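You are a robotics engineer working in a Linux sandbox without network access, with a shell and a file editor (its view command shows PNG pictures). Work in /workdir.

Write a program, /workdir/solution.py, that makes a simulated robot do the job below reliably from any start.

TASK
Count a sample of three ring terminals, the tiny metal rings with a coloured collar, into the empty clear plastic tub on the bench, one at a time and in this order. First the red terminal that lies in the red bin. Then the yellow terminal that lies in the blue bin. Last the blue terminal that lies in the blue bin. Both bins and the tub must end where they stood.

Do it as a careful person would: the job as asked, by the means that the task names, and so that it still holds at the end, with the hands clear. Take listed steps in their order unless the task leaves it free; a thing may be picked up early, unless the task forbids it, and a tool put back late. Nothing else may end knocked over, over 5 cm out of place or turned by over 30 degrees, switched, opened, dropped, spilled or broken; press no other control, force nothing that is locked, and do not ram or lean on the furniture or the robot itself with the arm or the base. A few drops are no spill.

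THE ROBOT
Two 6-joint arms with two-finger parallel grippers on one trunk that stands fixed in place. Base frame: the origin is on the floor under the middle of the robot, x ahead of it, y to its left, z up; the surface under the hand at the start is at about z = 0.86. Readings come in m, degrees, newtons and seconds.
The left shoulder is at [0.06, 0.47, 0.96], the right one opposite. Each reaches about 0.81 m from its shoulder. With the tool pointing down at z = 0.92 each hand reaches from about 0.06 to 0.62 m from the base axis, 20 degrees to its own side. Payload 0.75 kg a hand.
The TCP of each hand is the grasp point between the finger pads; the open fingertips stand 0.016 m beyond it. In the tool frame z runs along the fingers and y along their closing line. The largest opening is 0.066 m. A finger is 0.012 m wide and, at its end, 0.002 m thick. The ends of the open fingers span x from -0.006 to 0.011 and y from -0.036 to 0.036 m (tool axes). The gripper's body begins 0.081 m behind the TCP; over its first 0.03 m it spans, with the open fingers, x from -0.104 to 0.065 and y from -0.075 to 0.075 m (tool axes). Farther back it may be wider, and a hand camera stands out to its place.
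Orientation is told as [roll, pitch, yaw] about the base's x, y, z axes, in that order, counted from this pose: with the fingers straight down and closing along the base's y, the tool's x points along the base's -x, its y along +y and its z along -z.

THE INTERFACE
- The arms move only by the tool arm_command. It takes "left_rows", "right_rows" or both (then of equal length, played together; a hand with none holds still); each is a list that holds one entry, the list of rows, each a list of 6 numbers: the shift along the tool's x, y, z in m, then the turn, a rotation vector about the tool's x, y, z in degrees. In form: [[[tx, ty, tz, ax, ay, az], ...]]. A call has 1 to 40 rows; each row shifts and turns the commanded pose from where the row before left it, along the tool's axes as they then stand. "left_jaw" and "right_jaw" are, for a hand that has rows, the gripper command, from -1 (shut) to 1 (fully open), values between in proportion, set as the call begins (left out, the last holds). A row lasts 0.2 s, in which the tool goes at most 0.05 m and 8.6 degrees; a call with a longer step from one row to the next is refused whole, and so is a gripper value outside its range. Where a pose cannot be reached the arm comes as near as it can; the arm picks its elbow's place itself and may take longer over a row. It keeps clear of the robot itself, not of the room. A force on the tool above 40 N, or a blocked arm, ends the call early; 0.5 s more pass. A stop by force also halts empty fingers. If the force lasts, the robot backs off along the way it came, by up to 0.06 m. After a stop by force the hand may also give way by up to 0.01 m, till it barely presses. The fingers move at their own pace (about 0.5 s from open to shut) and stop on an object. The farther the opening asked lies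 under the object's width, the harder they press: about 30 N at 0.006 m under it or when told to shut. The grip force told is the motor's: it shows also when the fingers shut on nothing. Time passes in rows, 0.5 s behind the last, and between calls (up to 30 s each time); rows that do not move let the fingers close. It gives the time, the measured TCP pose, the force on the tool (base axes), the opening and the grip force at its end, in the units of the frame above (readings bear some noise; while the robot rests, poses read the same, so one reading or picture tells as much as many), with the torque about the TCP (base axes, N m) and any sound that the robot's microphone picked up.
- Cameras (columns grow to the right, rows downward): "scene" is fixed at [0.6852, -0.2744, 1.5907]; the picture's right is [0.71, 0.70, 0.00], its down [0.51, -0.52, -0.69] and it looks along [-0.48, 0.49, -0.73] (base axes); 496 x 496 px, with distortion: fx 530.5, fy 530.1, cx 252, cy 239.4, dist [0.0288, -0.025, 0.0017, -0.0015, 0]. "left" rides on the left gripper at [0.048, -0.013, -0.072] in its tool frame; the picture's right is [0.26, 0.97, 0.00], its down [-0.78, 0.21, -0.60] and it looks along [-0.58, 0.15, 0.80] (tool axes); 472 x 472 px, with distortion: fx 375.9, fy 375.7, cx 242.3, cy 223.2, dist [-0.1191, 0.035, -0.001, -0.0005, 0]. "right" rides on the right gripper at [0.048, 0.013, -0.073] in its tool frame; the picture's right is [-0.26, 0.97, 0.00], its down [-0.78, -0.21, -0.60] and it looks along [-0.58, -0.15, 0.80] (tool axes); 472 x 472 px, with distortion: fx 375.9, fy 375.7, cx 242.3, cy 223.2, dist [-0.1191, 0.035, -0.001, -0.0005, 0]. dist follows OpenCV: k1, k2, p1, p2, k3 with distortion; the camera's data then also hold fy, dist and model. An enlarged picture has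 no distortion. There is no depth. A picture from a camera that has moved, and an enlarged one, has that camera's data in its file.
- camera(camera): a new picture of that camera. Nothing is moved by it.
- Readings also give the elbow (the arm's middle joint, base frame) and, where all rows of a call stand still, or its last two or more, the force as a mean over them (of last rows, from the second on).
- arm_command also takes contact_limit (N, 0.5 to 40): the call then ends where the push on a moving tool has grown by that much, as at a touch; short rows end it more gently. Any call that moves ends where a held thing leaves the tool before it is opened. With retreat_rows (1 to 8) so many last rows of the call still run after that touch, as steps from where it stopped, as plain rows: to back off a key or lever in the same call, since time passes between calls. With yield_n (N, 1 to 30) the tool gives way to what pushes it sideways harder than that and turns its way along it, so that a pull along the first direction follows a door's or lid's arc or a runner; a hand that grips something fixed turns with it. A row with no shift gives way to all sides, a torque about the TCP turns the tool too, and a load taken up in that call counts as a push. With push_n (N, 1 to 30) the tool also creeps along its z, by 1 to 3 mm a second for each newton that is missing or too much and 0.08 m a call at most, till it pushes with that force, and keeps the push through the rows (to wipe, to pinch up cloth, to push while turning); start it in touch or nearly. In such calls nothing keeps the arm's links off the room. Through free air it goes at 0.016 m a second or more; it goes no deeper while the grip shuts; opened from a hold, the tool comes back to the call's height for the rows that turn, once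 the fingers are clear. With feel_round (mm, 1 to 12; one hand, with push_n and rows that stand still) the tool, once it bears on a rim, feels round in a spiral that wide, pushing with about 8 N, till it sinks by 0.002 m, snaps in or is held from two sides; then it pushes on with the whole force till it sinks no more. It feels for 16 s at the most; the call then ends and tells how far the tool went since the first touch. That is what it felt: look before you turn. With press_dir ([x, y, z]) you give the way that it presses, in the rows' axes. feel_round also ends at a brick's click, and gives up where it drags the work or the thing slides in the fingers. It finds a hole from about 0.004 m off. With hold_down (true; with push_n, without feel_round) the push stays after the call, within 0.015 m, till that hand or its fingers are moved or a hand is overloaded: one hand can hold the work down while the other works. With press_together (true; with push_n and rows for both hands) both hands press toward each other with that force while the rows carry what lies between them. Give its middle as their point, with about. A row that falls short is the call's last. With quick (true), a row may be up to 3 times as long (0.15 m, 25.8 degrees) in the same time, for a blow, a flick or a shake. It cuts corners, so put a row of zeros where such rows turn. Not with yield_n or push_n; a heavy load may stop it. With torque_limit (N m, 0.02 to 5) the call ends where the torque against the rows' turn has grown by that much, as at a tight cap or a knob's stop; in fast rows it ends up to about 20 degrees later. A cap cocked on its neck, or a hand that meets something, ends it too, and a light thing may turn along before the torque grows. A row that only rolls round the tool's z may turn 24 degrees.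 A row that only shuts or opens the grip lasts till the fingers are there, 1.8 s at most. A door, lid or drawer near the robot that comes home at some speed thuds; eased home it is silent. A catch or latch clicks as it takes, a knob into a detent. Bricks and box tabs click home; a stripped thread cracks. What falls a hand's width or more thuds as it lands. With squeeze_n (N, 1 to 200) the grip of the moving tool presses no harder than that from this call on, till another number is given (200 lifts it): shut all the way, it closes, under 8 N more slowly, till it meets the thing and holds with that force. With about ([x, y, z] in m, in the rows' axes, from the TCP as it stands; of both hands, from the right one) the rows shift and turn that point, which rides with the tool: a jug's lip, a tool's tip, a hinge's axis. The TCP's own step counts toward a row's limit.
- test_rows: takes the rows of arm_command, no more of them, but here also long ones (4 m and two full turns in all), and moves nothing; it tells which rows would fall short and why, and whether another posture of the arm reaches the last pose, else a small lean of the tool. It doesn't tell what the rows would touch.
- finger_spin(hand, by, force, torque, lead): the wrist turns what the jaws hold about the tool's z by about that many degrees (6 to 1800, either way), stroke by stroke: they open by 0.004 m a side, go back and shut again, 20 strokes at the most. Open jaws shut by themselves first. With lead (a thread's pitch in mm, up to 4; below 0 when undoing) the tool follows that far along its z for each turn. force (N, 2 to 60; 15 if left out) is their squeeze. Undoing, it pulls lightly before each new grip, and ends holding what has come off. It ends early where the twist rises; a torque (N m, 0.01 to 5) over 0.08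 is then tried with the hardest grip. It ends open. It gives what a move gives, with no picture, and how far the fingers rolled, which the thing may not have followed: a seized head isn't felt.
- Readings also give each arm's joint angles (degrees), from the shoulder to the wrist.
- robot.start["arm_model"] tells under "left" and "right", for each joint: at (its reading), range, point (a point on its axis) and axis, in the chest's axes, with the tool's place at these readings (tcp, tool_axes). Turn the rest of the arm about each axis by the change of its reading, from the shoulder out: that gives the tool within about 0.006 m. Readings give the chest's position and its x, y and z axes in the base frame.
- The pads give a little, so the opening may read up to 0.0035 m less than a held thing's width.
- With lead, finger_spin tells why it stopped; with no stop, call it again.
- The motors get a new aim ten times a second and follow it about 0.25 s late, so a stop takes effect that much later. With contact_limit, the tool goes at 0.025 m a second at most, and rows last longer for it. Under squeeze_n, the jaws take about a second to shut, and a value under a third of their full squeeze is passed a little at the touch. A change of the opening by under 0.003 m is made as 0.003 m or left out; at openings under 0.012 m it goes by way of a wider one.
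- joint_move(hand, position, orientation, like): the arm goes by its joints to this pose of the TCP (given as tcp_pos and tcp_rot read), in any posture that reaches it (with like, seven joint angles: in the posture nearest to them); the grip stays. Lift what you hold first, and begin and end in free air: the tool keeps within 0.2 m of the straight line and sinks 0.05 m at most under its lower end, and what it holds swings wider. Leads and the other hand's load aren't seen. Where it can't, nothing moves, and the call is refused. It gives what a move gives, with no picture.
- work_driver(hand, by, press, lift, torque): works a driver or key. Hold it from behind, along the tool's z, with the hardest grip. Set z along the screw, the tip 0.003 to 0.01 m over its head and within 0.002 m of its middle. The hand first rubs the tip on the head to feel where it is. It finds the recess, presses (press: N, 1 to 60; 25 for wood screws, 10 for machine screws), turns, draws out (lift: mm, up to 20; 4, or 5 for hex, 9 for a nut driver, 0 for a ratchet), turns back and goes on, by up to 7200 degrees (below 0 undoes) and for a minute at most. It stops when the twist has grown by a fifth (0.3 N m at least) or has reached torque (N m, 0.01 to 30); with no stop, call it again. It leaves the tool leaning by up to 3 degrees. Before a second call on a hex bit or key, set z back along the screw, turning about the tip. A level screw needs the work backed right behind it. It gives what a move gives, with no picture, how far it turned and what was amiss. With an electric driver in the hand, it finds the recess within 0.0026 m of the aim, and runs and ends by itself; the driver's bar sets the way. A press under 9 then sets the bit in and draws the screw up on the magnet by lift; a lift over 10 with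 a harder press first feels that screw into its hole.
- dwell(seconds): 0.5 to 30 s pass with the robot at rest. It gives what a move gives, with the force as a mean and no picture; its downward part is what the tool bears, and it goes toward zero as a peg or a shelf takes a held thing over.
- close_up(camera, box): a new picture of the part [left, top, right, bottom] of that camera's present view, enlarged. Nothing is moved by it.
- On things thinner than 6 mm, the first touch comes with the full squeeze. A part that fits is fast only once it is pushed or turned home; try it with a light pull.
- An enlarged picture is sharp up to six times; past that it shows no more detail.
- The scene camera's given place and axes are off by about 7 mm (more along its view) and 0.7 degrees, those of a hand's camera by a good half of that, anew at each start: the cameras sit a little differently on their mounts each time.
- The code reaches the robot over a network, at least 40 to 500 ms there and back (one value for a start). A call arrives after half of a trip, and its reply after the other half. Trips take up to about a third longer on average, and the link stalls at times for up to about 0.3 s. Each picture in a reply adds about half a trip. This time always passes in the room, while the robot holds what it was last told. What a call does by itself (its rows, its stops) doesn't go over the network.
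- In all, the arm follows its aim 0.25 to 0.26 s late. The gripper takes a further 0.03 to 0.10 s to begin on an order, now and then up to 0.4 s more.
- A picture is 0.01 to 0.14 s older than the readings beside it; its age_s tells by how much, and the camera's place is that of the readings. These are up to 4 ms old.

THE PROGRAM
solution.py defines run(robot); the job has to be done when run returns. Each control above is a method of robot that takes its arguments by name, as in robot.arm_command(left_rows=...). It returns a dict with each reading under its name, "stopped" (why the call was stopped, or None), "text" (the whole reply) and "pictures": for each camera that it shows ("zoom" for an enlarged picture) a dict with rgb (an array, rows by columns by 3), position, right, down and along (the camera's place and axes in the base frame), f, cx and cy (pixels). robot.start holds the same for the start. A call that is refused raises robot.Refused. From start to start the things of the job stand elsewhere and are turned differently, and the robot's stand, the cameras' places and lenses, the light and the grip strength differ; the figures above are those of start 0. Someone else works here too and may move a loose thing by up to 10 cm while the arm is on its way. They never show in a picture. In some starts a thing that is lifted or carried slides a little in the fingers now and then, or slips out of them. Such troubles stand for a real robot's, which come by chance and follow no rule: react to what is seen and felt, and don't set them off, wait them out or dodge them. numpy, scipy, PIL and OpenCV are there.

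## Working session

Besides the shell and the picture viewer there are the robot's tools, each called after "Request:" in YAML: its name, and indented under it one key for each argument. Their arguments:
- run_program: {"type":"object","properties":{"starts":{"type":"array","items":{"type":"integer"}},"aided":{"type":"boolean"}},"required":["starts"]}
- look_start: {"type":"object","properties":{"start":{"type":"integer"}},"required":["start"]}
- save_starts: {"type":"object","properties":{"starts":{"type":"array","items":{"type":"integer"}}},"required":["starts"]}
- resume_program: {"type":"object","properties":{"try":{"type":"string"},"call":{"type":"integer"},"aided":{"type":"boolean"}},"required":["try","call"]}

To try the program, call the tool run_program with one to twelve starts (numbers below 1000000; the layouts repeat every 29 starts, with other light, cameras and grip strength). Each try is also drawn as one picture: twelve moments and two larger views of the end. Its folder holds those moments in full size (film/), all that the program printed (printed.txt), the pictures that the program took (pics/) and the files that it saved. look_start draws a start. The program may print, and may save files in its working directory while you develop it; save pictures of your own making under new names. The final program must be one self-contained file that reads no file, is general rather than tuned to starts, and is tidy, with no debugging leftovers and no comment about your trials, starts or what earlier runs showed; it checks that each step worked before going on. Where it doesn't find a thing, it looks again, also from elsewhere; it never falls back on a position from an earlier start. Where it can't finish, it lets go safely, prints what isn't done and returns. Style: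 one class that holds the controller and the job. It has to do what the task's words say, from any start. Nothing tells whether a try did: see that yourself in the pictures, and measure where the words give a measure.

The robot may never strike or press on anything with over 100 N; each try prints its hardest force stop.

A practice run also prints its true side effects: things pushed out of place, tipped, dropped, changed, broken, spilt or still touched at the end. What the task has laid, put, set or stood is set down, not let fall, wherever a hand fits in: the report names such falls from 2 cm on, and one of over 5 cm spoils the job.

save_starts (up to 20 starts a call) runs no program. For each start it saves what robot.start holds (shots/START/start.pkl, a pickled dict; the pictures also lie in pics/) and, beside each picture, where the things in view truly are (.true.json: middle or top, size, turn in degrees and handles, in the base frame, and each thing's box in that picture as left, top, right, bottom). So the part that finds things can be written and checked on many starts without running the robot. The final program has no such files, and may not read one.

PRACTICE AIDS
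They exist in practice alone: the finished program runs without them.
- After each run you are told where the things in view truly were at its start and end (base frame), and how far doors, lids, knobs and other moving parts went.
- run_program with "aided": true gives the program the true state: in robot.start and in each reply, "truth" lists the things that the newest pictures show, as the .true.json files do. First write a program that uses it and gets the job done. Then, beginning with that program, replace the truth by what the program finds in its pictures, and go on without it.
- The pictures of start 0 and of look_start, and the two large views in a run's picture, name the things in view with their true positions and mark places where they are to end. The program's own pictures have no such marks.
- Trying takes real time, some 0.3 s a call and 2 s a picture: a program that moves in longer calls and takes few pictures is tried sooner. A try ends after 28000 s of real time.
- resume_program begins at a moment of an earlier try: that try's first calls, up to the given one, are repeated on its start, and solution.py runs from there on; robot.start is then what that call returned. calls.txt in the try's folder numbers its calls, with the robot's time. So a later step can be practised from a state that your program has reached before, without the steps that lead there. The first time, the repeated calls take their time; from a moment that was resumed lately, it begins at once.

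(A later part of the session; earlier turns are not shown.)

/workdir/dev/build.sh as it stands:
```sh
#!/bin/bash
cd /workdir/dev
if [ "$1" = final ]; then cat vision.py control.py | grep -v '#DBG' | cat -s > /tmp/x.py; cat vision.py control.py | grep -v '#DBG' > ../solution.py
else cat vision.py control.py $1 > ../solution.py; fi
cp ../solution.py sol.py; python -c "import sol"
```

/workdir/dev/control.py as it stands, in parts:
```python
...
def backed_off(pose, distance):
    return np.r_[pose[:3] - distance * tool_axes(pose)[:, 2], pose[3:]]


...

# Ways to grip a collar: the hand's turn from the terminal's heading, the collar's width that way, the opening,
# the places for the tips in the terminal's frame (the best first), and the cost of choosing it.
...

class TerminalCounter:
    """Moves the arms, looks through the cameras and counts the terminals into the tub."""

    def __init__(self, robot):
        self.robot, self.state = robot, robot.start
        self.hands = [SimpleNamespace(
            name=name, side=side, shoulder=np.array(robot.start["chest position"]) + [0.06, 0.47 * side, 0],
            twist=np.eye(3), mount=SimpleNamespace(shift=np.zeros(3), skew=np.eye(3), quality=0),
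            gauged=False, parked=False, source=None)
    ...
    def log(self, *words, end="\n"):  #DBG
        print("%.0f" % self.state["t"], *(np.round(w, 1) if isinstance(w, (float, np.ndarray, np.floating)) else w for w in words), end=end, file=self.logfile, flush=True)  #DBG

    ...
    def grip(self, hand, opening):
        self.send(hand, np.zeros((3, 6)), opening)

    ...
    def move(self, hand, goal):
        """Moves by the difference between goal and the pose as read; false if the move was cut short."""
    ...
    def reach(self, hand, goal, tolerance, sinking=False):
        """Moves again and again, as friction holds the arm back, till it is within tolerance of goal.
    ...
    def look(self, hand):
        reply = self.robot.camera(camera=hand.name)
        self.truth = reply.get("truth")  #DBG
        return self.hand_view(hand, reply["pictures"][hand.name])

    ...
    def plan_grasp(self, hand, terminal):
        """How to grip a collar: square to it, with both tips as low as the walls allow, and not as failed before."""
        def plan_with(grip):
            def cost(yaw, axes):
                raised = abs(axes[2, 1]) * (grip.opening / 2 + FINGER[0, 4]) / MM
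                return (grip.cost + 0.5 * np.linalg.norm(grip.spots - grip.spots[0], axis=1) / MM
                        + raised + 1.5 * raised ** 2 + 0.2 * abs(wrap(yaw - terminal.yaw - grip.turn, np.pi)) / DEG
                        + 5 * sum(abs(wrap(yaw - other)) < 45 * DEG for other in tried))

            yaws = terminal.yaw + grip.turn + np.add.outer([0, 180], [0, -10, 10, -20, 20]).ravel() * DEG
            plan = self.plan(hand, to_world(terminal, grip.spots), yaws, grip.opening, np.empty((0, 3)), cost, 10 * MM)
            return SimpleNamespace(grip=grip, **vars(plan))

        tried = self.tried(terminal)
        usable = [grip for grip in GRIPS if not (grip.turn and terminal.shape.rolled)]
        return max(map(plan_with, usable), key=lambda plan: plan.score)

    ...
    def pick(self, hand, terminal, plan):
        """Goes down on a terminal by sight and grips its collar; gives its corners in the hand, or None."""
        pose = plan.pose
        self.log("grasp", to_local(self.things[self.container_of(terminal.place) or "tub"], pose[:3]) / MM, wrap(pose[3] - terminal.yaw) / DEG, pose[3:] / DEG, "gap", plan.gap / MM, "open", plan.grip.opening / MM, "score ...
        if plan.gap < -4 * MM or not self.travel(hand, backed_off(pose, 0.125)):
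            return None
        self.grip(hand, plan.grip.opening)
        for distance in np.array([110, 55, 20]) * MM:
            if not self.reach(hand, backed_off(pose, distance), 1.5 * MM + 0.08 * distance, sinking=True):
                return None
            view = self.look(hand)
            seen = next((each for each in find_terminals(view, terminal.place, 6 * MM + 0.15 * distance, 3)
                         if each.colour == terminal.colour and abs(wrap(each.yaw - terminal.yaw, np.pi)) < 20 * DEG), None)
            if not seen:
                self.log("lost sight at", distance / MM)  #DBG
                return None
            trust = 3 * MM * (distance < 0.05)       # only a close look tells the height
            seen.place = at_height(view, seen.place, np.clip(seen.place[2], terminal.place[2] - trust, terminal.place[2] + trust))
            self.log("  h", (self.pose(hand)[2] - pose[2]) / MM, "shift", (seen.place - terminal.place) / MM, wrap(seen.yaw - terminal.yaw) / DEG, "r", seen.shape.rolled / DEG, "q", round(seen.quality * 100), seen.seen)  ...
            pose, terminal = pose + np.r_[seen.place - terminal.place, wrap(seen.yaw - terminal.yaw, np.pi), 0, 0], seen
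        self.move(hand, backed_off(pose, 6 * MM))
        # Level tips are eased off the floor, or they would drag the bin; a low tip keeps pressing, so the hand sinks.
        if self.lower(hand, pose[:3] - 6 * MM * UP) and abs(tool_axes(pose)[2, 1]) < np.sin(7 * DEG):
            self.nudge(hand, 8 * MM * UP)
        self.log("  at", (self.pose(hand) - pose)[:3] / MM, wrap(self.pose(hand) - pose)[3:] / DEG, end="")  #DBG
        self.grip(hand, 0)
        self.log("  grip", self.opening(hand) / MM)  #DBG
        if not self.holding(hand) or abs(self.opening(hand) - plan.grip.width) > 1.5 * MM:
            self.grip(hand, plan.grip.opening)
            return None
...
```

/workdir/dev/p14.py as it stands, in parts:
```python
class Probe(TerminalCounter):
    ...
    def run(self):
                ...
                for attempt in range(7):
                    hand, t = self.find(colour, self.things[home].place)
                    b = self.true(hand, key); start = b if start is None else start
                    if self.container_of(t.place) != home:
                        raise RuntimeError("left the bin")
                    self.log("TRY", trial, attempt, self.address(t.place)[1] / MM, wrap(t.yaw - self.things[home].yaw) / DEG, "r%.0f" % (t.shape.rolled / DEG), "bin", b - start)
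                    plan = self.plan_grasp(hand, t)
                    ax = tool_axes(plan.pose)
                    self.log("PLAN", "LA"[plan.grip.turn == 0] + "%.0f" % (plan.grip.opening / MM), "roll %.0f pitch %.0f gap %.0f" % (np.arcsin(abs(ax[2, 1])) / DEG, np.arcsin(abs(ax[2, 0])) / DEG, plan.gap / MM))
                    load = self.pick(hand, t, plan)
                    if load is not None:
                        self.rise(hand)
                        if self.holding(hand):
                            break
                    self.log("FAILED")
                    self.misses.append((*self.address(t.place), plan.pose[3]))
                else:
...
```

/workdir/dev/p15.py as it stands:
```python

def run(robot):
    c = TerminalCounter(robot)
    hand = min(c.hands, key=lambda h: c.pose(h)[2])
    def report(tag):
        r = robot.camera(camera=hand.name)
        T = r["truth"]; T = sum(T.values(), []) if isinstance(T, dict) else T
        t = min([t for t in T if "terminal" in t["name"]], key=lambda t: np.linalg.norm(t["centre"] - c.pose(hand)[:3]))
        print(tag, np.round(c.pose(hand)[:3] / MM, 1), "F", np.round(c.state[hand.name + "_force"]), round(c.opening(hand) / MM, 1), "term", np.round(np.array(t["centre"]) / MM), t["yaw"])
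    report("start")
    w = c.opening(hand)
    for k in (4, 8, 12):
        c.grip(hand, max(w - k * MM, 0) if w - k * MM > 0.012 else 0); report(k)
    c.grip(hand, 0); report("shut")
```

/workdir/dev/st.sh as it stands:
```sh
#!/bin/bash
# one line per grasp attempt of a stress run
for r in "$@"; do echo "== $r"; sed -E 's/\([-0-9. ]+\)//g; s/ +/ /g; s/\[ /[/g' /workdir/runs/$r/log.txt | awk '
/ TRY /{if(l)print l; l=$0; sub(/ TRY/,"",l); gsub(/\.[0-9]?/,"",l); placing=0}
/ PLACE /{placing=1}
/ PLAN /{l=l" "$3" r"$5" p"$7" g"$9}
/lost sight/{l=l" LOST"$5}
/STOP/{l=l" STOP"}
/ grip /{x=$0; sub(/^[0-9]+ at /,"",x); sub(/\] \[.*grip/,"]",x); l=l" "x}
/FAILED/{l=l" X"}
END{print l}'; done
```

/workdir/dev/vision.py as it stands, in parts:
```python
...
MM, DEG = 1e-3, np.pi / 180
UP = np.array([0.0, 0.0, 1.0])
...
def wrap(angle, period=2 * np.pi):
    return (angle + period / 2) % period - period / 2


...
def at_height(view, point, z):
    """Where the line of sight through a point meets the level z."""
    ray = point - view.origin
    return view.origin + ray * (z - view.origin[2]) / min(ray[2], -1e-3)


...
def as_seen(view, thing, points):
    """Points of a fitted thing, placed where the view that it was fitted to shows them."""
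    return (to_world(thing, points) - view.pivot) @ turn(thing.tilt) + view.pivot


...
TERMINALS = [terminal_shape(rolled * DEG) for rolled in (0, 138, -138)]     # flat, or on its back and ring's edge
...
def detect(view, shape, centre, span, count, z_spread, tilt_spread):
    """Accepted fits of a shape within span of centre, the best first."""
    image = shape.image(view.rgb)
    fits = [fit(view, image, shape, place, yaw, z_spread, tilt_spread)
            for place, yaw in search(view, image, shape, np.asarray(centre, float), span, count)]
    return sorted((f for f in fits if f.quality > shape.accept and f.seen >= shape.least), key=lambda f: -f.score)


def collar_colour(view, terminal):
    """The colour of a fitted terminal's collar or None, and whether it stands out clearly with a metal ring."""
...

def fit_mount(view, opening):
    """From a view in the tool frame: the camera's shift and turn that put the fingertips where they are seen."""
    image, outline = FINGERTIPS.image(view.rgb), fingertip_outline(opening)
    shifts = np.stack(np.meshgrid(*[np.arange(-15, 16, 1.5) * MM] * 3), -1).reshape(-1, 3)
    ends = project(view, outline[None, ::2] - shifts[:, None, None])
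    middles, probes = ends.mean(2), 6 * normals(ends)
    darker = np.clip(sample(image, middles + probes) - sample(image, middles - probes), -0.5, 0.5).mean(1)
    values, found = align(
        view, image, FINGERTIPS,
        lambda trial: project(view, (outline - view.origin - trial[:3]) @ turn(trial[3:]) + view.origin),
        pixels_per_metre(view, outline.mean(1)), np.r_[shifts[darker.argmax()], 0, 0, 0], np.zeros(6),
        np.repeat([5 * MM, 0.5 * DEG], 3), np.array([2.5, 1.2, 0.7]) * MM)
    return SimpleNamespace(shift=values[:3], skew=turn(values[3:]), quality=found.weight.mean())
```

View /workdir/m.png

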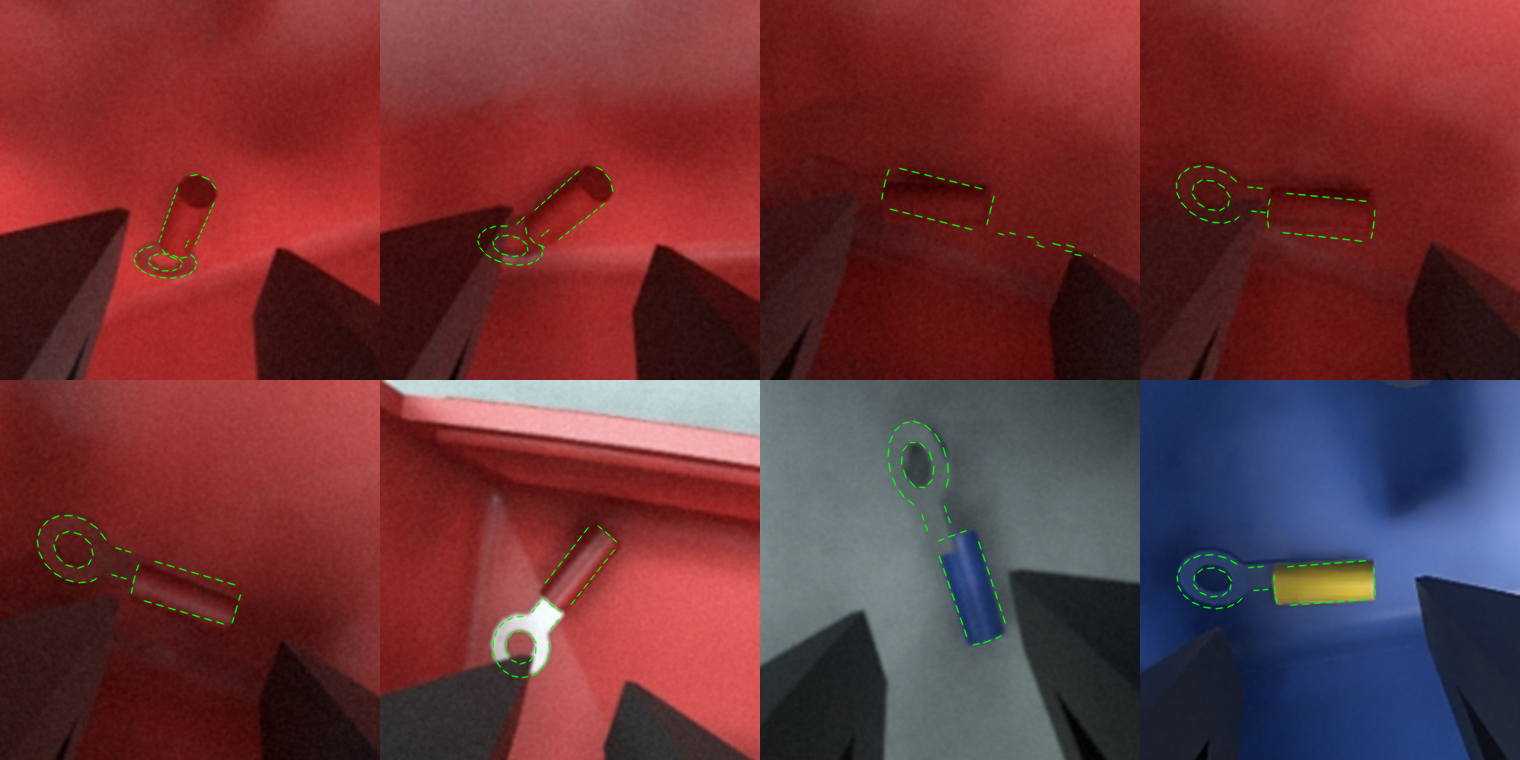

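```bash
cd /workdir/dev; cp vision.py vision_027.py; cp control.py control_027.py; python - <<'EOF'
v=open('vision.py').read()
v=v.replace('''def fit_mount(view, opening):''','''def follow(view, terminal, span, trust):
    """A known terminal as a closer view shows it, at most span to the side and trust up or down; or None."""
    def merit(each):
        return each.score + 4 * (each.shape is terminal.shape) + 4 * np.cos(each.yaw - terminal.yaw)

    fits = [each for shape in TERMINALS for each in detect(view, shape, terminal.place, span, 3, 5 * MM, 2 * DEG)
            if abs(wrap(each.yaw - terminal.yaw, np.pi)) < 20 * DEG and collar_colour(view, each)[0] == terminal.colour]
    if not fits:
        return None
    seen = max(fits, key=merit)
    place = as_seen(view, seen, np.zeros(3))
    seen.place = at_height(view, place, np.clip(place[2], terminal.place[2] - trust, terminal.place[2] + trust))
    seen.colour = terminal.colour
    return seen


def fit_mount(view, opening):''')
open('vision.py','w').write(v)
c=open('control.py').read()
a=c.index("        for distance in np.array([110, 55, 20]) * MM:")
b=c.index("            self.log(\"  h\"")
c=c[:a]+'''        for distance, trust in np.array([[110, 0], [55, 4], [20, 5]]) * MM:     # only close looks tell the height
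            if not self.reach(hand, backed_off(pose, distance), 1.5 * MM + 0.08 * distance, sinking=True):
                return None
            seen = follow(self.look(hand), terminal, 6 * MM + 0.15 * distance, trust)
            if not seen:
                self.log("lost sight at", distance / MM)  #DBG
                return None
'''+c[b:]
c=c.replace("        self.move(hand, backed_off(pose, 6 * MM))\n","        self.move(hand, pose + np.r_[10 * MM * UP, 0, 0, 0])\n")
a=c.index("# Ways to grip a collar"); b=c.index("class TerminalCounter")
c=c[:a]+'''# Ways to grip a collar: the hand's turns from the terminal's heading and the places for the tips in the terminal's
# frame (the best first), the collar's width that way, the opening, and the cost of choosing it.
ACROSS = (np.array([0, 10, -10, 20, -20]) * DEG, np.outer([2.5, 5, 0, -3], [MM, 0, 0]), 6.2 * MM)
ALONG = (np.array([90, 95, 85]) * DEG, np.outer([0, 1, -1], [0, MM, 0]), 15.7 * MM)
Grip = namedtuple("Grip", "turns spots width opening cost")
GRIPS = (Grip(*ACROSS, 18 * MM, 0), Grip(*ACROSS, 13 * MM, 3), Grip(*ALONG, 27 * MM, 5), Grip(*ALONG, 22 * MM, 8))


'''+c[b:]
c=c.replace("0.2 * abs(wrap(yaw - terminal.yaw - grip.turn, np.pi)) / DEG","0.2 * abs(wrap(yaw - terminal.yaw, np.pi / 2)) / DEG")
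c=c.replace("yaws = terminal.yaw + grip.turn + np.add.outer([0, 180], [0, -10, 10, -20, 20]).ravel() * DEG","yaws = terminal.yaw + np.r_[grip.turns, grip.turns + np.pi]")
c=c.replace("if not (grip.turn and terminal.shape.rolled)]","if not (grip.turns[0] and terminal.shape.rolled)]")
open('control.py','w').write(c)
EOF
sed -i 's/plan.grip.turn == 0/int(plan.grip.turns[0] == 0)/' p14.py; grep -n "grip.turn\b" *.py | grep -v _027; ./build.sh p14.py; cat t_map.py
```

```text
good_018.py:769:                        + raised + 1.5 * raised ** 2 + 0.2 * abs(wrap(yaw - terminal.yaw - grip.turn, np.pi)) / DEG
good_018.py:772:            yaws = terminal.yaw + grip.turn + np.add.outer([0, 180], [0, -10, 10, -20, 20]).ravel() * DEG
good_018.py:777:        usable = [grip for grip in GRIPS if not (grip.turn and terminal.shape.rolled)]
sol.py:790:                        + raised + 1.5 * raised ** 2 + 0.2 * abs(wrap(yaw - terminal.yaw - grip.turn, np.pi)) / DEG
sol.py:793:            yaws = terminal.yaw + grip.turn + np.add.outer([0, 180], [0, -10, 10, -20, 20]).ravel() * DEG
sol.py:798:        usable = [grip for grip in GRIPS if not (grip.turn and terminal.shape.rolled)]
t_map.py:22:            o+=' |%s%2.0f y%4.0f L%2.0f r%2.0f g%3.0f'%('LA'[p.grip.turn==0],p.grip.opening/MM,wrap(p.pose[3]-t.yaw)/DEG,np.linalg.norm(p.pose[4:])/DEG,np.arcsin(abs(ax[2,1]))/DEG,p.gap/MM)
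import sys,time
from sol import *
from util import load
d,tr=load(4)
def setup(bx=0.37,by=-0.17):
    c=TerminalCounter(SimpleNamespace(start=d))
    c.things={'blue bin':SimpleNamespace(place=np.array([bx,by,.86]),yaw=0,seer=None),'red bin':SimpleNamespace(place=np.array([bx,by+.44,.86]),yaw=0,seer=None),'tub':SimpleNamespace(place=np.array([bx-.05,by+.22,.86]),yaw=0,seer=None)}
    return c
def fits(b,t,m=0.5*MM):
    p=to_local(b,to_world(t,np.array([[-8,-3,0],[-8,3,0],[25,0,0],[19,6,0],[19,-6,0],[23,4,0],[23,-4,0]])*MM))
    return np.all(np.abs(p[:,0])<87*MM-m) and np.all(np.abs(p[:,1])<67.5*MM-m)
if __name__=='__main__':
  c=setup(); b=c.things['blue bin']; h=c.hands[1]
  for yaw in map(float,sys.argv[1:]):
    print('yaw',yaw); t0=time.time(); n=0
    for y in (-60,-56,-50,-40,0,50,58):
        o='%4d'%y
        for x in(-77,-70,-60,-45,0,40,58):
            t=SimpleNamespace(place=b.place+np.array([x,y,4])*MM,yaw=yaw*DEG,shape=TERMINALS[0])
            if not fits(b,t): o+=' |'+' '*21; continue
            p=c.plan_grasp(h,t); n+=1; ax=tool_axes(p.pose)
            o+=' |%s%2.0f y%4.0f L%2.0f r%2.0f g%3.0f'%('LA'[p.grip.turn==0],p.grip.opening/MM,wrap(p.pose[3]-t.yaw)/DEG,np.linalg.norm(p.pose[4:])/DEG,np.arcsin(abs(ax[2,1]))/DEG,p.gap/MM)
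        print(o,flush=True)
    print('s/plan',(time.time()-t0)/n)
```

Request:
run_program:
  starts: [5,9,10,11]
  aided: true

```text
start 5: the program ran to its end; ended at 478 s after 305 calls; force stops 0; side effects: none; picture: runs/028_start5/film.png
truly, at the start (base frame, m): ring terminal middle [0.32, 0.22, 0.867], turned -90.0 degrees; weighing tub middle [0.259, 0.047, 0.89], turned -19.0 degrees; ring terminal middle [0.32, -0.24, 0.867], turned -90.0 degrees; ring terminal middle [0.32, -0.2, 0.867], turned -90.0 degrees; red REJECTS bin middle [0.32, 0.22, 0.905], turned -90.0 degrees; blue COUNT bin middle [0.32, -0.22, 0.905], turned -90.0 degrees; press lever middle [0.568, 0.294, 1.14], turned to -0.0 degrees (shut 0.0, open 70.0); sleeved busbar middle [0.485, -0.235, 0.869], turned -92.0 degrees; test splice middle [0.477, 0.3, 0.868], turned -89.0 degrees; press ram middle [0.565, 0.33, 1.015], slid to -0.0 (shut 0.0, open 0.038); sleeved busbar middle [0.537, -0.235, 0.869], turned -92.0 degrees; sponge middle [0.51, -0.41, 0.876]; sleeved busbar middle [0.589, -0.235, 0.869], turned -87.0 degrees
truly, at the end (base frame, m): ring terminal middle [0.241, 0.179, 0.867], turned -4.0 degrees; weighing tub middle [0.259, 0.047, 0.89], turned -19.0 degrees; ring terminal middle [0.32, -0.24, 0.867], turned -90.0 degrees; ring terminal middle [0.32, -0.2, 0.867], turned -90.0 degrees; red REJECTS bin middle [0.313, 0.23, 0.905], turned -91.0 degrees; press lever middle [0.568, 0.294, 1.14], turned to -0.0 degrees (shut 0.0, open 70.0); test splice middle [0.477, 0.3, 0.868], turned -89.0 degrees; press ram middle [0.565, 0.33, 1.015], slid to -0.0 (shut 0.0, open 0.038); sponge middle [0.51, -0.41, 0.876]; blue COUNT bin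 middle [0.32, -0.22, 0.905], turned -90.0 degrees; digital scale tare button middle [0.514, -0.655, 0.879], slid to -0.0 (shut 0.0, open 0.002); test splice middle [0.477, 0.45, 0.868], turned -94.0 degrees; sleeved busbar middle [0.485, -0.235, 0.869], turned -92.0 degrees; digital scale middle [0.6, -0.6, 0.869], turned -90.0 degrees; rubber stamp middle [0.52, -0.77, 0.899], turned -85.0 degrees; sleeved busbar middle [0.537, -0.235, 0.869], turned -92.0 degrees
truly, parts that move: press lever turns from 0 (shut) to 70 (open) degrees: -0 at the start, -0 to -0 on the way, -0 at the end; press ram slides from 0 (shut) to 38 (open) mm: -0 at the start, -0 to -0 on the way, -0 at the end; counter reset button slides from 0 (shut) to 3 (open) mm: -0 at the start, -0 to -0 on the way, -0 at the end; oven tray slides from 0 (shut) to 165 (open) mm: 0 at the start, 0 to 0 on the way, 0 at the end; oven temperature dial turns from 0 (shut) to 240 (open) degrees: 0 at the start, 0 to 0 on the way, 0 at the end; oven switch turns from -25 (shut) to 25 (open) degrees: -25 at the start, -25 to -25 on the way, -25 at the end; winder turntable turns from 0 (shut) to 360 (open) degrees: 0 at the start, 0 to 0 on the way, 0 at the end; printer switch turns from -25 (shut) to 25 (open) degrees: -25 at the start, -25 to -25 on the way, -25 at the end
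red attempts(bin shift):  1(0) 1(1) 1(0) 1(2) 1(6) left the bin

start 9: the program ran to its end; ended at 1226 s after 584 calls; force stops 0; side effects: none; picture: runs/028_start9/film.png
truly, at the start (base frame, m): ring terminal middle [0.32, 0.27, 0.867], turned -90.0 degrees; weighing tub middle [0.281, 0.014, 0.89], turned 97.0 degrees; ring terminal middle [0.32, -0.19, 0.867], turned -90.0 degrees; ring terminal middle [0.32, -0.15, 0.867], turned -90.0 degrees; blue COUNT bin middle [0.32, -0.17, 0.905], turned -90.0 degrees; red REJECTS bin middle [0.32, 0.27, 0.905], turned -90.0 degrees; sleeved busbar middle [0.485, -0.185, 0.869], turned -92.0 degrees; sleeved busbar middle [0.537, -0.185, 0.869], turned -92.0 degrees; press lever middle [0.568, 0.344, 1.14], turned to -0.0 degrees (shut 0.0, open 70.0); test splice middle [0.477, 0.35, 0.868], turned -89.0 degrees; sleeved busbar middle [0.589, -0.185, 0.869], turned -87.0 degrees; sponge middle [0.51, -0.36, 0.876]; oven temperature dial middle [0.675, -0.035, 0.96], turned to 0.0 degrees (shut 0.0, open 240.0)
truly, at the end (base frame, m): ring terminal middle [0.32, 0.27, 0.867], turned -90.0 degrees; weighing tub middle [0.281, 0.014, 0.89], turned 97.0 degrees; ring terminal middle [0.217, -0.135, 0.867], turned -176.0 degrees; ring terminal middle [0.301, -0.155, 0.867], turned -89.0 degrees; red REJECTS bin middle [0.32, 0.27, 0.905], turned -90.0 degrees; test splice middle [0.477, 0.35, 0.868], turned -89.0 degrees; test splice middle [0.477, 0.5, 0.868], turned -94.0 degrees; counter reset button middle [0.509, 0.645, 0.897], slid to -0.0 (shut 0.0, open 0.003); digital scale tare button middle [0.514, -0.605, 0.879], slid to -0.0 (shut 0.0, open 0.002); sponge middle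 [0.51, -0.36, 0.876]; blue COUNT bin middle [0.301, -0.175, 0.905], turned -89.0 degrees; rubber stamp middle [0.52, -0.72, 0.899], turned -85.0 degrees; digital scale middle [0.6, -0.55, 0.869], turned -90.0 degrees; winder turntable middle [0.668, 0.68, 0.91], turned to 0.0 degrees (shut 0.0, open 360.0); sleeved busbar middle [0.485, -0.185, 0.869], turned -92.0 degrees
truly, parts that move: press lever turns from 0 (shut) to 70 (open) degrees: -0 at the start, -0 to -0 on the way, -0 at the end; oven temperature dial turns from 0 (shut) to 240 (open) degrees: 0 at the start, 0 to 0 on the way, 0 at the end; press ram slides from 0 (shut) to 38 (open) mm: -0 at the start, -0 to -0 on the way, -0 at the end; oven switch turns from -25 (shut) to 25 (open) degrees: -25 at the start, -25 to -25 on the way, -25 at the end; printer switch turns from -25 (shut) to 25 (open) degrees: -25 at the start, -25 to -25 on the way, -25 at the end; print button slides from 0 (shut) to 3 (open) mm: -0 at the start, -0 to -0 on the way, -0 at the end; digital scale tare button slides from 0 (shut) to 2 (open) mm: -0 at the start, -0 to -0 on the way, -0 at the end; oven tray slides from 0 (shut) to 165 (open) mm: 0 at the start, 0 to 0 on the way, 0 at the end
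yellow attempts(bin shift):  1(1) 4(11) 1(1) 1(3) found no yellow terminal that can be taken

start 10: the program ran to its end; ended at 1056 s after 561 calls; force stops 0; side effects: none; picture: runs/028_start10/film.png
truly, at the start (base frame, m): ring terminal middle [0.371, 0.27, 0.867], turned -90.0 degrees; weighing tub middle [0.307, 0.007, 0.89], turned 102.0 degrees; ring terminal middle [0.37, -0.19, 0.867], turned -90.0 degrees; ring terminal middle [0.37, -0.15, 0.867], turned -90.0 degrees; blue COUNT bin middle [0.37, -0.17, 0.905], turned -90.0 degrees; red REJECTS bin middle [0.37, 0.27, 0.905], turned -90.0 degrees; sleeved busbar middle [0.535, -0.185, 0.869], turned -92.0 degrees; sleeved busbar middle [0.587, -0.185, 0.869], turned -92.0 degrees; press lever middle [0.618, 0.344, 1.14], turned to -0.0 degrees (shut 0.0, open 70.0); test splice middle [0.527, 0.35, 0.868], turned -89.0 degrees; sponge middle [0.56, -0.36, 0.876]; sleeved busbar middle [0.639, -0.185, 0.869], turned -87.0 degrees
truly, at the end (base frame, m): ring terminal middle [0.371, 0.27, 0.867], turned -90.0 degrees; weighing tub middle [0.307, 0.007, 0.89], turned 102.0 degrees; ring terminal middle [0.282, -0.197, 0.867], turned -7.0 degrees; ring terminal middle [0.369, -0.145, 0.867], turned -89.0 degrees; red REJECTS bin middle [0.37, 0.27, 0.905], turned -90.0 degrees; test splice middle [0.527, 0.35, 0.868], turned -89.0 degrees; digital scale tare button middle [0.564, -0.605, 0.879], slid to -0.0 (shut 0.0, open 0.002); sponge middle [0.56, -0.36, 0.876]; blue COUNT bin middle [0.367, -0.163, 0.905], turned -91.0 degrees; rubber stamp middle [0.57, -0.72, 0.899], turned -85.0 degrees
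truly, parts that move: press lever turns from 0 (shut) to 70 (open) degrees: -0 at the start, -0 to -0 on the way, -0 at the end; press ram slides from 0 (shut) to 38 (open) mm: -0 at the start, -0 to -0 on the way, -0 at the end; digital scale tare button slides from 0 (shut) to 2 (open) mm: -0 at the start, -0 to -0 on the way, -0 at the end; oven temperature dial turns from 0 (shut) to 240 (open) degrees: 0 at the start, 0 to 0 on the way, 0 at the end; oven switch turns from -25 (shut) to 25 (open) degrees: -25 at the start, -25 to -25 on the way, -25 at the end; printer switch turns from -25 (shut) to 25 (open) degrees: -25 at the start, -25 to -25 on the way, -25 at the end; print button slides from 0 (shut) to 3 (open) mm: -0 at the start, -0 to -0 on the way, -0 at the end; oven tray slides from 0 (shut) to 165 (open) mm: 0 at the start, 0 to 0 on the way, 0 at the end
yellow attempts(bin shift):  1(0) 1(1) 1(1) 1(7) 1(2) 2(3) found no yellow terminal that can be taken

start 11: the program ran to its end; ended at 1239 s after 679 calls; force stops 0; side effects: red bin is still touched; picture: runs/028_start11/film.png
truly, at the start (base frame, m): ring terminal middle [0.37, 0.22, 0.867], turned -90.0 degrees; weighing tub middle [0.327, 0.033, 0.89], turned -152.0 degrees; ring terminal middle [0.37, -0.24, 0.867], turned -90.0 degrees; ring terminal middle [0.37, -0.2, 0.867], turned -90.0 degrees; blue COUNT bin middle [0.37, -0.22, 0.905], turned -90.0 degrees; red REJECTS bin middle [0.37, 0.22, 0.905], turned -90.0 degrees; sleeved busbar middle [0.535, -0.235, 0.869], turned -92.0 degrees; sleeved busbar middle [0.587, -0.235, 0.869], turned -92.0 degrees; sponge middle [0.56, -0.41, 0.876]; sleeved busbar middle [0.639, -0.235, 0.869], turned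 -87.0 degrees; press lever middle [0.618, 0.294, 1.14], turned to -0.0 degrees (shut 0.0, open 70.0); test splice middle [0.527, 0.3, 0.868], turned -89.0 degrees; press ram middle [0.615, 0.33, 1.015], slid to -0.0 (shut 0.0, open 0.038); oven temperature dial middle [0.725, -0.085, 0.96], turned to 0.0 degrees (shut 0.0, open 240.0)
truly, at the end (base frame, m): ring terminal middle [0.286, 0.293, 0.867], turned -89.0 degrees; weighing tub middle [0.327, 0.033, 0.89], turned -152.0 degrees; ring terminal middle [0.37, -0.24, 0.867], turned -90.0 degrees; ring terminal middle [0.37, -0.2, 0.867], turned -90.0 degrees; red REJECTS bin middle [0.355, 0.229, 0.905], turned -91.0 degrees; test splice middle [0.527, 0.3, 0.868], turned -89.0 degrees; test splice middle [0.527, 0.45, 0.868], turned -94.0 degrees; blue COUNT bin middle [0.37, -0.22, 0.905], turned -90.0 degrees; sponge middle [0.56, -0.41, 0.876]; digital scale tare button middle [0.564, -0.655, 0.879], slid to -0.0 (shut 0.0, open 0.002); sleeved busbar middle [0.535, -0.235, 0.869], turned -92.0 degrees
truly, parts that move: press lever turns from 0 (shut) to 70 (open) degrees: -0 at the start, -0 to -0 on the way, -0 at the end; press ram slides from 0 (shut) to 38 (open) mm: -0 at the start, -0 to -0 on the way, -0 at the end; oven temperature dial turns from 0 (shut) to 240 (open) degrees: 0 at the start, 0 to 0 on the way, 0 at the end; digital scale tare button slides from 0 (shut) to 2 (open) mm: -0 at the start, -0 to -0 on the way, -0 at the end; counter reset button slides from 0 (shut) to 3 (open) mm: -0 at the start, -0 to -0 on the way, -0 at the end; oven tray slides from 0 (shut) to 165 (open) mm: 0 at the start, 0 to 0 on the way, 0 at the end; oven switch turns from -25 (shut) to 25 (open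) degrees: -25 at the start, -25 to -25 on the way, -25 at the end; winder turntable turns from 0 (shut) to 360 (open) degrees: 0 at the start, 0 to 0 on the way, 0 at the end
red attempts(bin shift):  1(1) 1(1) 2(0) 1(1) 2(2) 1(4) 1(4) 1(1) stuck
```

```bash
cd /workdir/dev; ./st.sh 028_start5 028_start9 028_start10 028_start11
```

```text
== 028_start5
23 0 0 [-7 -0] 2 r0 bin [0 0] A18 r0 p0 g12 [-1.5 1.8 -2.5] 6.3
75 1 0 [-71 49] 5 r0 bin [0 0] A13 r15 p18 g5 [0.2 0.5 -0.4] 5.9
135 2 0 [-23 57] -76 r0 bin [0 0] A18 r1 p21 g9 [0. 2.5 0.8] 5.9
204 3 0 [-66 54 ] -4 r0 bin [0 0] A13 r20 p13 g4 [0.7 -0.4 2.9] 5.9
259 4 0 [33 48] 37 r0 bin [0 0] A18 r1 p30 g6 [-0. 1.2 0.9] 5.9
== 028_start9
32 0 0 [-8 -20] -0 r0 bin [0 0] A18 r0 p0 g12 [-0.4 -0.6 -0.8] 6.0
97 1 0 [-77 -23] 88 r0 bin [0 0] L27 r6 p20 g6 [-1.3 -1.5 0.7] 15.6 STOP X
157 1 1 [-83 -34] 87 r0 bin [0 0] L27 r6 p20 g-0 [-1.9 -1.2 3.4] 0.4 X
198 1 2 [-81 -42] 86 r0 bin [-1 -3] L22 r13 p24 g3 [1.4 3.2 -1.2] 0.6 X
416 1 3 [-84 -41] 83 r0 bin [-5 3] L22 r12 p20 g-0 [1.3 1.9 -1.6] 15.1 STOP
467 2 0 [-25 -11] 91 r0 bin [0 0] A18 r0 p6 g16 [-0.6 -1.7 -3.5] 6.2
534 3 0 [35 53] -11 r0 bin [0 0] L22 r8 p25 g7 [4.7 3.6 0.7] 15.4
603 4 0 [-72 31] -106 r0 bin [0 0] L27 r7 p20 g4 [-1.8 0.1 1.6] 0.0 X
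811 4 1 [-83 43] -79 r0 bin [0 0] A13 r19 p29 g-2 [0.8 1.6 -1.8] 0.6 X
871 4 2 [-83 43] -91 r0 bin [-3 -2] L22 r10 p18 g-1 [-0.1 2.2 -0.7] 15.2 STOP X
== 028_start10
34 0 0 [-8 -20] 0 r0 bin [0 0] A18 r0 p0 g12 [-0.8 -0.6 -0.1] 6.0
106 1 0 [-24 -50] 26 r0 bin [0 0] L27 r3 p27 g7 [-0.7 -1.7 0. ] 15.6
182 2 0 [75 39] 90 r0 bin [0 0] L22 r13 p23 g3 [4.7 4.1 1.5] 15.9
259 3 0 [48 47] -99 r0 bin [0 0] A13 r7 p20 g10 [2.6 3.2 -0.8] 6.0
346 4 0 [-63 43] -14 r0 bin [0 0] A13 r11 p18 g6 [-0.2 0.6 0.9] 6.0
424 5 0 [-73 -55] 10 r0 bin [0 0] A13 r18 p27 g3 [1.6 4.4 -0.5] 5.7 STOP X
488 5 1 [-80 -51] 2 r0 bin [-1 -1] A13 r16 p18 g4 [0.1 1.2 0.3] 6.0
563 6 0 [-77 -47] 53 r0 bin [0 0] A13 r17 p31 g5 [1.3 2.1 0.2] 0.0 X
631 6 1 [-83 -40] 84 r0 bin [0 0] L22 r12 p21 g1 [2.1 2.4 1.2] 0.3 X
681 6 2 [-84 -43] 84 r0 bin [-2 1] L22 r12 p20 g-1 [1.4 2.1 -0.6] 10.8 X
== 028_start11
27 0 0 [-7 -0] 2 r0 bin [0 0] A18 r0 p0 g12 [0.6 0.7 -2.2] 6.0
94 1 0 [56 -28] 23 r0 bin [0 0] A18 r5 p14 g10 [0.2 0.7 -1. ] 6.2
167 2 0 [46 54] -19 r0 bin [0 0] L27 r7 p26 g4 LOST20.0 X
200 2 1 [-4 38] -12 r0 bin [0 0] L27 r1 p15 g11 [1.1 0.6 -0.5] 15.6
275 3 0 [52 -21] 6 r0 bin [0 0] A18 r1 p9 g9 [-0. 1.3 -0.3] 6.3
346 4 0 [-62 41] -58 r0 bin [0 0] A18 r4 p30 g5 [0.9 0.3 -1.4] 0.0 X
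403 4 1 [-61 50] -80 r0 bin [0 0] A13 r9 p25 g9 [3.4 -1.1 -1.8] 6.0
497 5 0 [-39 -54] 2 r0 bin [0 0] L27 r1 p21 g8 [1.6 -1.9 -1.7] 15.6
578 6 0 [43 -34] -19 r0 bin [0 0] A18 r2 p24 g8 [4.5 -2.4 -0.6] 6.0
807 7 0 [-73 -47] -42 r0 bin [0 0] L22 r1 p39 g-1 [-1.4 -1.8 3.6] 15.7
886 8 0 [-56 52 ] 15 r0 bin [0 0] L27 r5 p30 g6 [2.4 -0.4 0.6] 0.0 X
942 8 1 [-60 54] 20 r0 bin [1 1] L27 r5 p32 g4 [1.3 -0.1 0.8] 0.0 X
999 8 2 [-67 58 ] 14 r0 bin [1 1] L22 r7 p38 g1 [2.5 -0.8 -0.8] 0.0 X
1059 8 3 [-72 58] 16 r0 bin [1 1] A13 r21 p24 g3 [2.3 -1.7 -0.3] 0.0 X
1121 8 4 [-71 65 ] -5 r0 bin [1 0] A13 r20 p25 g-5 X
1121 8 5 [-71 62] 3 r0 bin [1 0] L22 r14 p36 g1 [2.3 -0.5 -0.7] 0.0 X
1193 8 6 [-77 63] -1 r0 bin [2 6] A13 r19 p29 g-3 [1.4 -0.7 -1. ] 0.6 X
```

```bash
cd /workdir/runs; for r in $(ls -d 0*_start*); do [ -f $r/log.txt ] || continue; sed -E 's/\([-0-9. ]+\)//g; s/ +/ /g; s/\[ /[/g' $r/log.txt | awk -v r=$r '/ grasp /{g=$0; if(lost){print r, prev, "=>", $3,$4,$6,$7,$8,$9,$10,$11,$12,$13; lost=0}; prev=$3" "$4} /lost sight/{lost=1}'; done | cut -c1-150
```

```text
015_start2 [77.1 41.8 => [79.6 42.3 -20.0 [70.6 27.6 -27.6] gap -6.2 open 13.0
018_start15 [-5.3 18.4 => [58.1 42.5 ] 70.0 [44.4 25.5 -25.5] gap 5.4 open
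018_start2 [-5.2 -0.3 => [-62.4 38.2 0.0 [-21.4 14.8 14.8] gap 5.9 open 18.0
018_start2 [-62.4 38.2 => [-61.1 38.5 0.0 [-21.8 14.8 14.8] gap 6.2 open 18.0
018_start2 [-61.1 38.5 => [-62.3 38.4 -160.0 [177.6 10.6 10.6] gap 9.6 open 13.0
021_start3 [-6. -20.1 => [-69.9 -17. 0.0 [-4.2 -3.1 11.6] gap 6.4 open 18.0
021_start4 [-6.1 -20.1 => [-61.9 -55.1 -180.0 [193.1 -25.5 25.5] gap 4.2 open 13.0
021_start6 [-4.8 0.2 => [23.9 56.7 -170.0 [92.5 20.3 -5.4] gap 5.9 open 18.0
021_start7 [-4.1 -21.3 => [-60.7 -2.9 10.0 [-3.4 0. 3. ] gap 8.4 open
023_start4 [-4.2 0.3 => [51.6 -47. -100.0 [320.6 -25.5 -25.5] gap 4.8 open 22.0
023_start8 [-5.3 -0.3 => [46.6 -32.3 -90.0 [310.5 -19.1 -19.1] gap 10.0 open 27.0
025_start11 [-5. -0.1 => [-45.9 -42.1 ] -180.0 [218.7 -21.2 21.2] gap 6.9 open
025_start5 [-4.8 -0.2 => [-62.4 26.9 0.0 [-10.7 6. 10.4] gap 9.3 open 18.0
028_start11 [46.3 53.4 => [-4.3 39.3 90.0 [77.9 14.5 -3.9] gap 11.3 open 27.0
```

```bash
cd /workdir/dev; sed -E 's/ +/ /g; s/\[ /[/g' ../runs/028_start9/log.txt | sed -n '/^603 TRY/,/FAILED/p' | cut -c1-520; sed -E 's/ +/ /g; s/\[ /[/g' ../runs/028_start11/log.txt | sed -n '/^346 TRY/,/FAILED/p;/^886 TRY/,/FAILED/p;/^942 TRY/,/FAILED/p' | cut -c1-520; grep -n "arm_command" ../runs/028_start11/calls.txt | sed -n '1,3p' | cut -c1-200
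```

```text
603 TRY 4 0 [-72.3 31.3] -106.2 r0 bin [0. 0.]
603 PLAN L27 roll 7 pitch 20 gap 4
603 grasp [-72.3 31.3 7.4] 95.0 [-11.2 10.5 18.2] gap 4.3 open 27.0 score -11.6
617 h 105.2 shift [-4.8 -0.7 0. ] 0.7 r 0.0 q 75 48
619 h 52.5 shift [1.4 0.7 0.7] 0.0 r 0.0 q 76 48
621 h 19.2 shift [1. 0.4 -1.9] -0.3 r 0.0 q 78 43
(-1.5 0.2 13.1 0.0 6)(-1.2 0.3 11.1 0.0 6)(-1.1 0.4 8.8 0.0 6)(-0.6 1.1 7.8 1.0 8)(-0.4 1.6 7.4 2.6 11)628 at [-1.8 0.1 1.6] [0.3 -0.1 0.4]631 grip 0.0
633 FAILED
346 TRY 4 0 [-62.6 41.9] -58.8 r0 bin [0. 0.]
346 PLAN A18 roll 4 pitch 30 gap 5
346 grasp [-61.3 39.8 7.3] 170.0 [111.1 26. 15. ] gap 5.2 open 18.0 score -3.7
363 h 97.9 shift [3.3 1.8 0. ] -3.2 r 0.0 q 68 48
366 h 36.8 shift [-0.4 -3.5 1.3] 0.7 r 0.0 q 69 48
368 h 18.0 shift [-0.5 -0.1 -1.1] 0.2 r 0.0 q 73 48
(0.6 0.2 15.1 1.5 -1)(0.5 0.2 13.9 2.3 0)(0.5 0.3 13.0 3.4 1)(0.9 0.2 12.0 4.5 2)(1.3 -0.1 11.5 6.0 2)(1.4 -0.0 10.3 6.8 3)(1.8 -0.4 9.8 8.2 3)(2.2 -0.6 8.5 8.9 4)(1.6 -0.5 7.0 9.4 6)(1.9 -0.7 6.5 10.9 6)(1.9 -0.6 4.7 11.1 6)(1.8 -0.2 4.0 12.4 10)384 at [0.9 0.3 -1.4] [0.2 -1.3 -1.2]386 grip 0.0
388 FAILED
886 TRY 8 0 [-56.6 52. ] 15.8 r0 bin [0. 0.]
886 PLAN L27 roll 5 pitch 30 gap 6
886 grasp [-56.2 50.9 7.7] 95.0 [110.7 26. 15. ] gap 6.2 open 27.0 score -8.9
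904 h 98.8 shift [2.2 0.1 0. ] 2.0 r 0.0 q 64 48
907 h 37.0 shift [1.5 -1.6 -0.8] -0.0 r 0.0 q 52 48
909 h 17.8 shift [-0.2 0.6 -1.3] 0.2 r 0.0 q 45 48
(0.3 0.2 14.7 1.1 -1)(0.7 -0.1 14.2 2.6 0)(1.4 -0.6 12.9 3.2 2)(1.9 -1.0 12.3 4.7 3)(1.8 -0.6 11.4 5.8 3)(1.9 -0.9 10.6 7.0 4)(2.4 -1.4 9.7 8.1 6)(2.0 -0.8 8.1 8.5 5)(2.4 -1.1 7.1 9.5 7)(2.5 -1.1 6.9 11.3 8)(2.8 -1.1 6.6 13.0 12)924 at [2.4 -0.4 0.6] [0.2 -1.1 -1.1]927 grip 0.0
928 FAILED
942 TRY 8 1 [-60. 54.8] 20.4 r0 bin [1. 1.]
942 PLAN L27 roll 5 pitch 32 gap 4
942 grasp [-59.3 53.4 8.1] 90.0 [110.2 28.6 16.5] gap 4.2 open 27.0 score -16.1
961 h 96.4 shift [2.4 0. 0. ] 0.4 r 0.0 q 58 48
964 h 35.2 shift [-0.6 -1.4 -0.7] 0.2 r 0.0 q 50 48
966 h 16.9 shift [-0.2 0. -0.5] 1.3 r 0.0 q 50 48
(0.1 0.4 15.1 1.5 -2)(1.0 -0.4 14.5 2.9 0)(1.0 -0.5 13.7 4.0 1)(1.8 -1.0 13.0 5.3 1)(1.8 -0.7 12.1 6.4 1)(1.7 -0.7 10.8 7.2 4)(2.0 -1.1 10.0 8.4 4)(2.7 -1.6 8.8 9.1 5)(2.8 -1.5 8.0 10.3 5)(3.0 -1.9 6.4 10.7 6)(3.1 -1.7 5.7 12.0 10)982 at [1.3 -0.1 0.8] [0.1 -0.7 -1.3]984 grip 0.0
986 FAILED
1:1 4.1 s arm_command
2:2 7.4 s arm_command
4:4 11.5 s arm_command
```

```bash
cd /workdir/dev; awk '$2>=382 && $2<=388' ../runs/028_start11/calls.txt; awk '$2>=922 && $2<=928' ../runs/028_start11/calls.txt;  awk '$2>=626 && $2<=632' ../runs/028_start9/calls.txt; ./build.sh p15.py
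```

```text
233 382.2 s arm_command
234 383.3 s arm_command
235 384.4 s arm_command
236 386.5 s arm_command
508 922.7 s arm_command
509 923.8 s arm_command
510 926.6 s arm_command
353 626.7 s arm_command
354 627.6 s arm_command
355 628.5 s arm_command
356 631.2 s arm_command
```

Request:
resume_program:
  try: "runs/028_start11"
  call: 235
  aided: true

```text
start 11: the program ran to its end; ended at 394 s after 9 calls; force stops 0; side effects: terminal is still touched; picture: runs/029_start11/film.png
truly, at the start (base frame, m): ring terminal middle [0.37, 0.22, 0.867], turned -90.0 degrees; weighing tub middle [0.327, 0.033, 0.89], turned -152.0 degrees; ring terminal middle [0.37, -0.24, 0.867], turned -90.0 degrees; ring terminal middle [0.37, -0.2, 0.867], turned -90.0 degrees; blue COUNT bin middle [0.37, -0.22, 0.905], turned -90.0 degrees; red REJECTS bin middle [0.37, 0.22, 0.905], turned -90.0 degrees; sleeved busbar middle [0.535, -0.235, 0.869], turned -92.0 degrees; sleeved busbar middle [0.587, -0.235, 0.869], turned -92.0 degrees; sponge middle [0.56, -0.41, 0.876]; sleeved busbar middle [0.639, -0.235, 0.869], turned -87.0 degrees; press lever middle [0.618, 0.294, 1.14], turned to -0.0 degrees (shut 0.0, open 70.0); test splice middle [0.527, 0.3, 0.868], turned -89.0 degrees; press ram middle [0.615, 0.33, 1.015], slid to -0.0 (shut 0.0, open 0.038); oven temperature dial middle [0.725, -0.085, 0.96], turned to 0.0 degrees (shut 0.0, open 240.0)
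truly, at the end (base frame, m): ring terminal middle [0.307, 0.262, 0.867], turned -153.0 degrees; weighing tub middle [0.327, 0.033, 0.89], turned -152.0 degrees; ring terminal middle [0.37, -0.24, 0.867], turned -90.0 degrees; ring terminal middle [0.37, -0.2, 0.867], turned -90.0 degrees; red REJECTS bin middle [0.367, 0.223, 0.905], turned -92.0 degrees; test splice middle [0.527, 0.3, 0.868], turned -89.0 degrees; test splice middle [0.527, 0.45, 0.868], turned -94.0 degrees; blue COUNT bin middle [0.37, -0.22, 0.905], turned -90.0 degrees; sponge middle [0.56, -0.41, 0.876]; digital scale tare button middle [0.564, -0.655, 0.879], slid to -0.0 (shut 0.0, open 0.002); sleeved busbar middle [0.535, -0.235, 0.869], turned -92.0 degrees
truly, parts that move: press lever turns from 0 (shut) to 70 (open) degrees: -0 at the start, -0 to -0 on the way, -0 at the end; press ram slides from 0 (shut) to 38 (open) mm: -0 at the start, -0 to -0 on the way, -0 at the end; oven temperature dial turns from 0 (shut) to 240 (open) degrees: 0 at the start, 0 to 0 on the way, 0 at the end; oven tray slides from 0 (shut) to 165 (open) mm: 0 at the start, 0 to 0 on the way, 0 at the end; oven switch turns from -25 (shut) to 25 (open) degrees: -25 at the start, -25 to -25 on the way, -25 at the end; digital scale tare button slides from 0 (shut) to 2 (open) mm: -0 at the start, -0 to -0 on the way, -0 at the end
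start [304.  257.7 868.4] F [-1. -0. -1.] 18.1 term [310. 254. 867.] -153.0
4 [303.  258.5 869.2] F [-6.  5. -2.] 15.1 term [310. 254. 867.] -153.0
8 [302.9 258.4 869.3] F [ 2. -2.  1.] 0.2 term [307. 262. 867.] -153.0
12 [302.8 258.5 869.2] F [ 2. -3.  2.] 0.2 term [307. 262. 867.] -153.0
shut [302.8 258.5 869.1] F [ 2. -2.  1.] 0.2 term [307. 262. 867.] -153.0
```

Request:
resume_program:
  try: "runs/028_start11"
  call: 509
  aided: true

```text
start 11: the program ran to its end; ended at 934 s after 9 calls; force stops 0; side effects: none; picture: runs/030_start11/film.png
truly, at the start (base frame, m): ring terminal middle [0.37, 0.22, 0.867], turned -90.0 degrees; weighing tub middle [0.327, 0.033, 0.89], turned -152.0 degrees; ring terminal middle [0.37, -0.24, 0.867], turned -90.0 degrees; ring terminal middle [0.37, -0.2, 0.867], turned -90.0 degrees; blue COUNT bin middle [0.37, -0.22, 0.905], turned -90.0 degrees; red REJECTS bin middle [0.37, 0.22, 0.905], turned -90.0 degrees; sleeved busbar middle [0.535, -0.235, 0.869], turned -92.0 degrees; sleeved busbar middle [0.587, -0.235, 0.869], turned -92.0 degrees; sponge middle [0.56, -0.41, 0.876]; sleeved busbar middle [0.639, -0.235, 0.869], turned -87.0 degrees; press lever middle [0.618, 0.294, 1.14], turned to -0.0 degrees (shut 0.0, open 70.0); test splice middle [0.527, 0.3, 0.868], turned -89.0 degrees; press ram middle [0.615, 0.33, 1.015], slid to -0.0 (shut 0.0, open 0.038); oven temperature dial middle [0.725, -0.085, 0.96], turned to 0.0 degrees (shut 0.0, open 240.0)
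truly, at the end (base frame, m): ring terminal middle [0.301, 0.281, 0.867], turned -73.0 degrees; weighing tub middle [0.327, 0.033, 0.89], turned -152.0 degrees; ring terminal middle [0.37, -0.24, 0.867], turned -90.0 degrees; ring terminal middle [0.37, -0.2, 0.867], turned -90.0 degrees; red REJECTS bin middle [0.355, 0.222, 0.905], turned -91.0 degrees; test splice middle [0.527, 0.3, 0.868], turned -89.0 degrees; test splice middle [0.527, 0.45, 0.868], turned -94.0 degrees; blue COUNT bin middle [0.37, -0.22, 0.905], turned -90.0 degrees; sponge middle [0.56, -0.41, 0.876]; digital scale tare button middle [0.564, -0.655, 0.879], slid to -0.0 (shut 0.0, open 0.002); sleeved busbar middle [0.535, -0.235, 0.869], turned -92.0 degrees
truly, parts that move: press lever turns from 0 (shut) to 70 (open) degrees: -0 at the start, -0 to -0 on the way, -0 at the end; press ram slides from 0 (shut) to 38 (open) mm: -0 at the start, -0 to -0 on the way, -0 at the end; oven temperature dial turns from 0 (shut) to 240 (open) degrees: 0 at the start, 0 to 0 on the way, 0 at the end; digital scale tare button slides from 0 (shut) to 2 (open) mm: -0 at the start, -0 to -0 on the way, -0 at the end; printer switch turns from -25 (shut) to 25 (open) degrees: -25 at the start, -25 to -25 on the way, -25 at the end; print button slides from 0 (shut) to 3 (open) mm: -0 at the start, -0 to -0 on the way, -0 at the end
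start [295.  272.5 869.1] F [ 1. -3.  2.] 27.1 term [308. 276. 867.] -75.0
4 [295.  272.7 869.2] F [-0.  0.  2.] 24.1 term [306. 276. 867.] -75.0
8 [294.9 272.8 869.2] F [-0.  0.  1.] 18.3 term [306. 276. 867.] -76.0
12 [294.7 272.9 869.2] F [-0.  0.  1.] 15.3 term [307. 277. 867.] -75.0
shut [294.8 273.  869.3] F [-4.  4.  0.] 0.0 term [301. 281. 867.] -73.0
```

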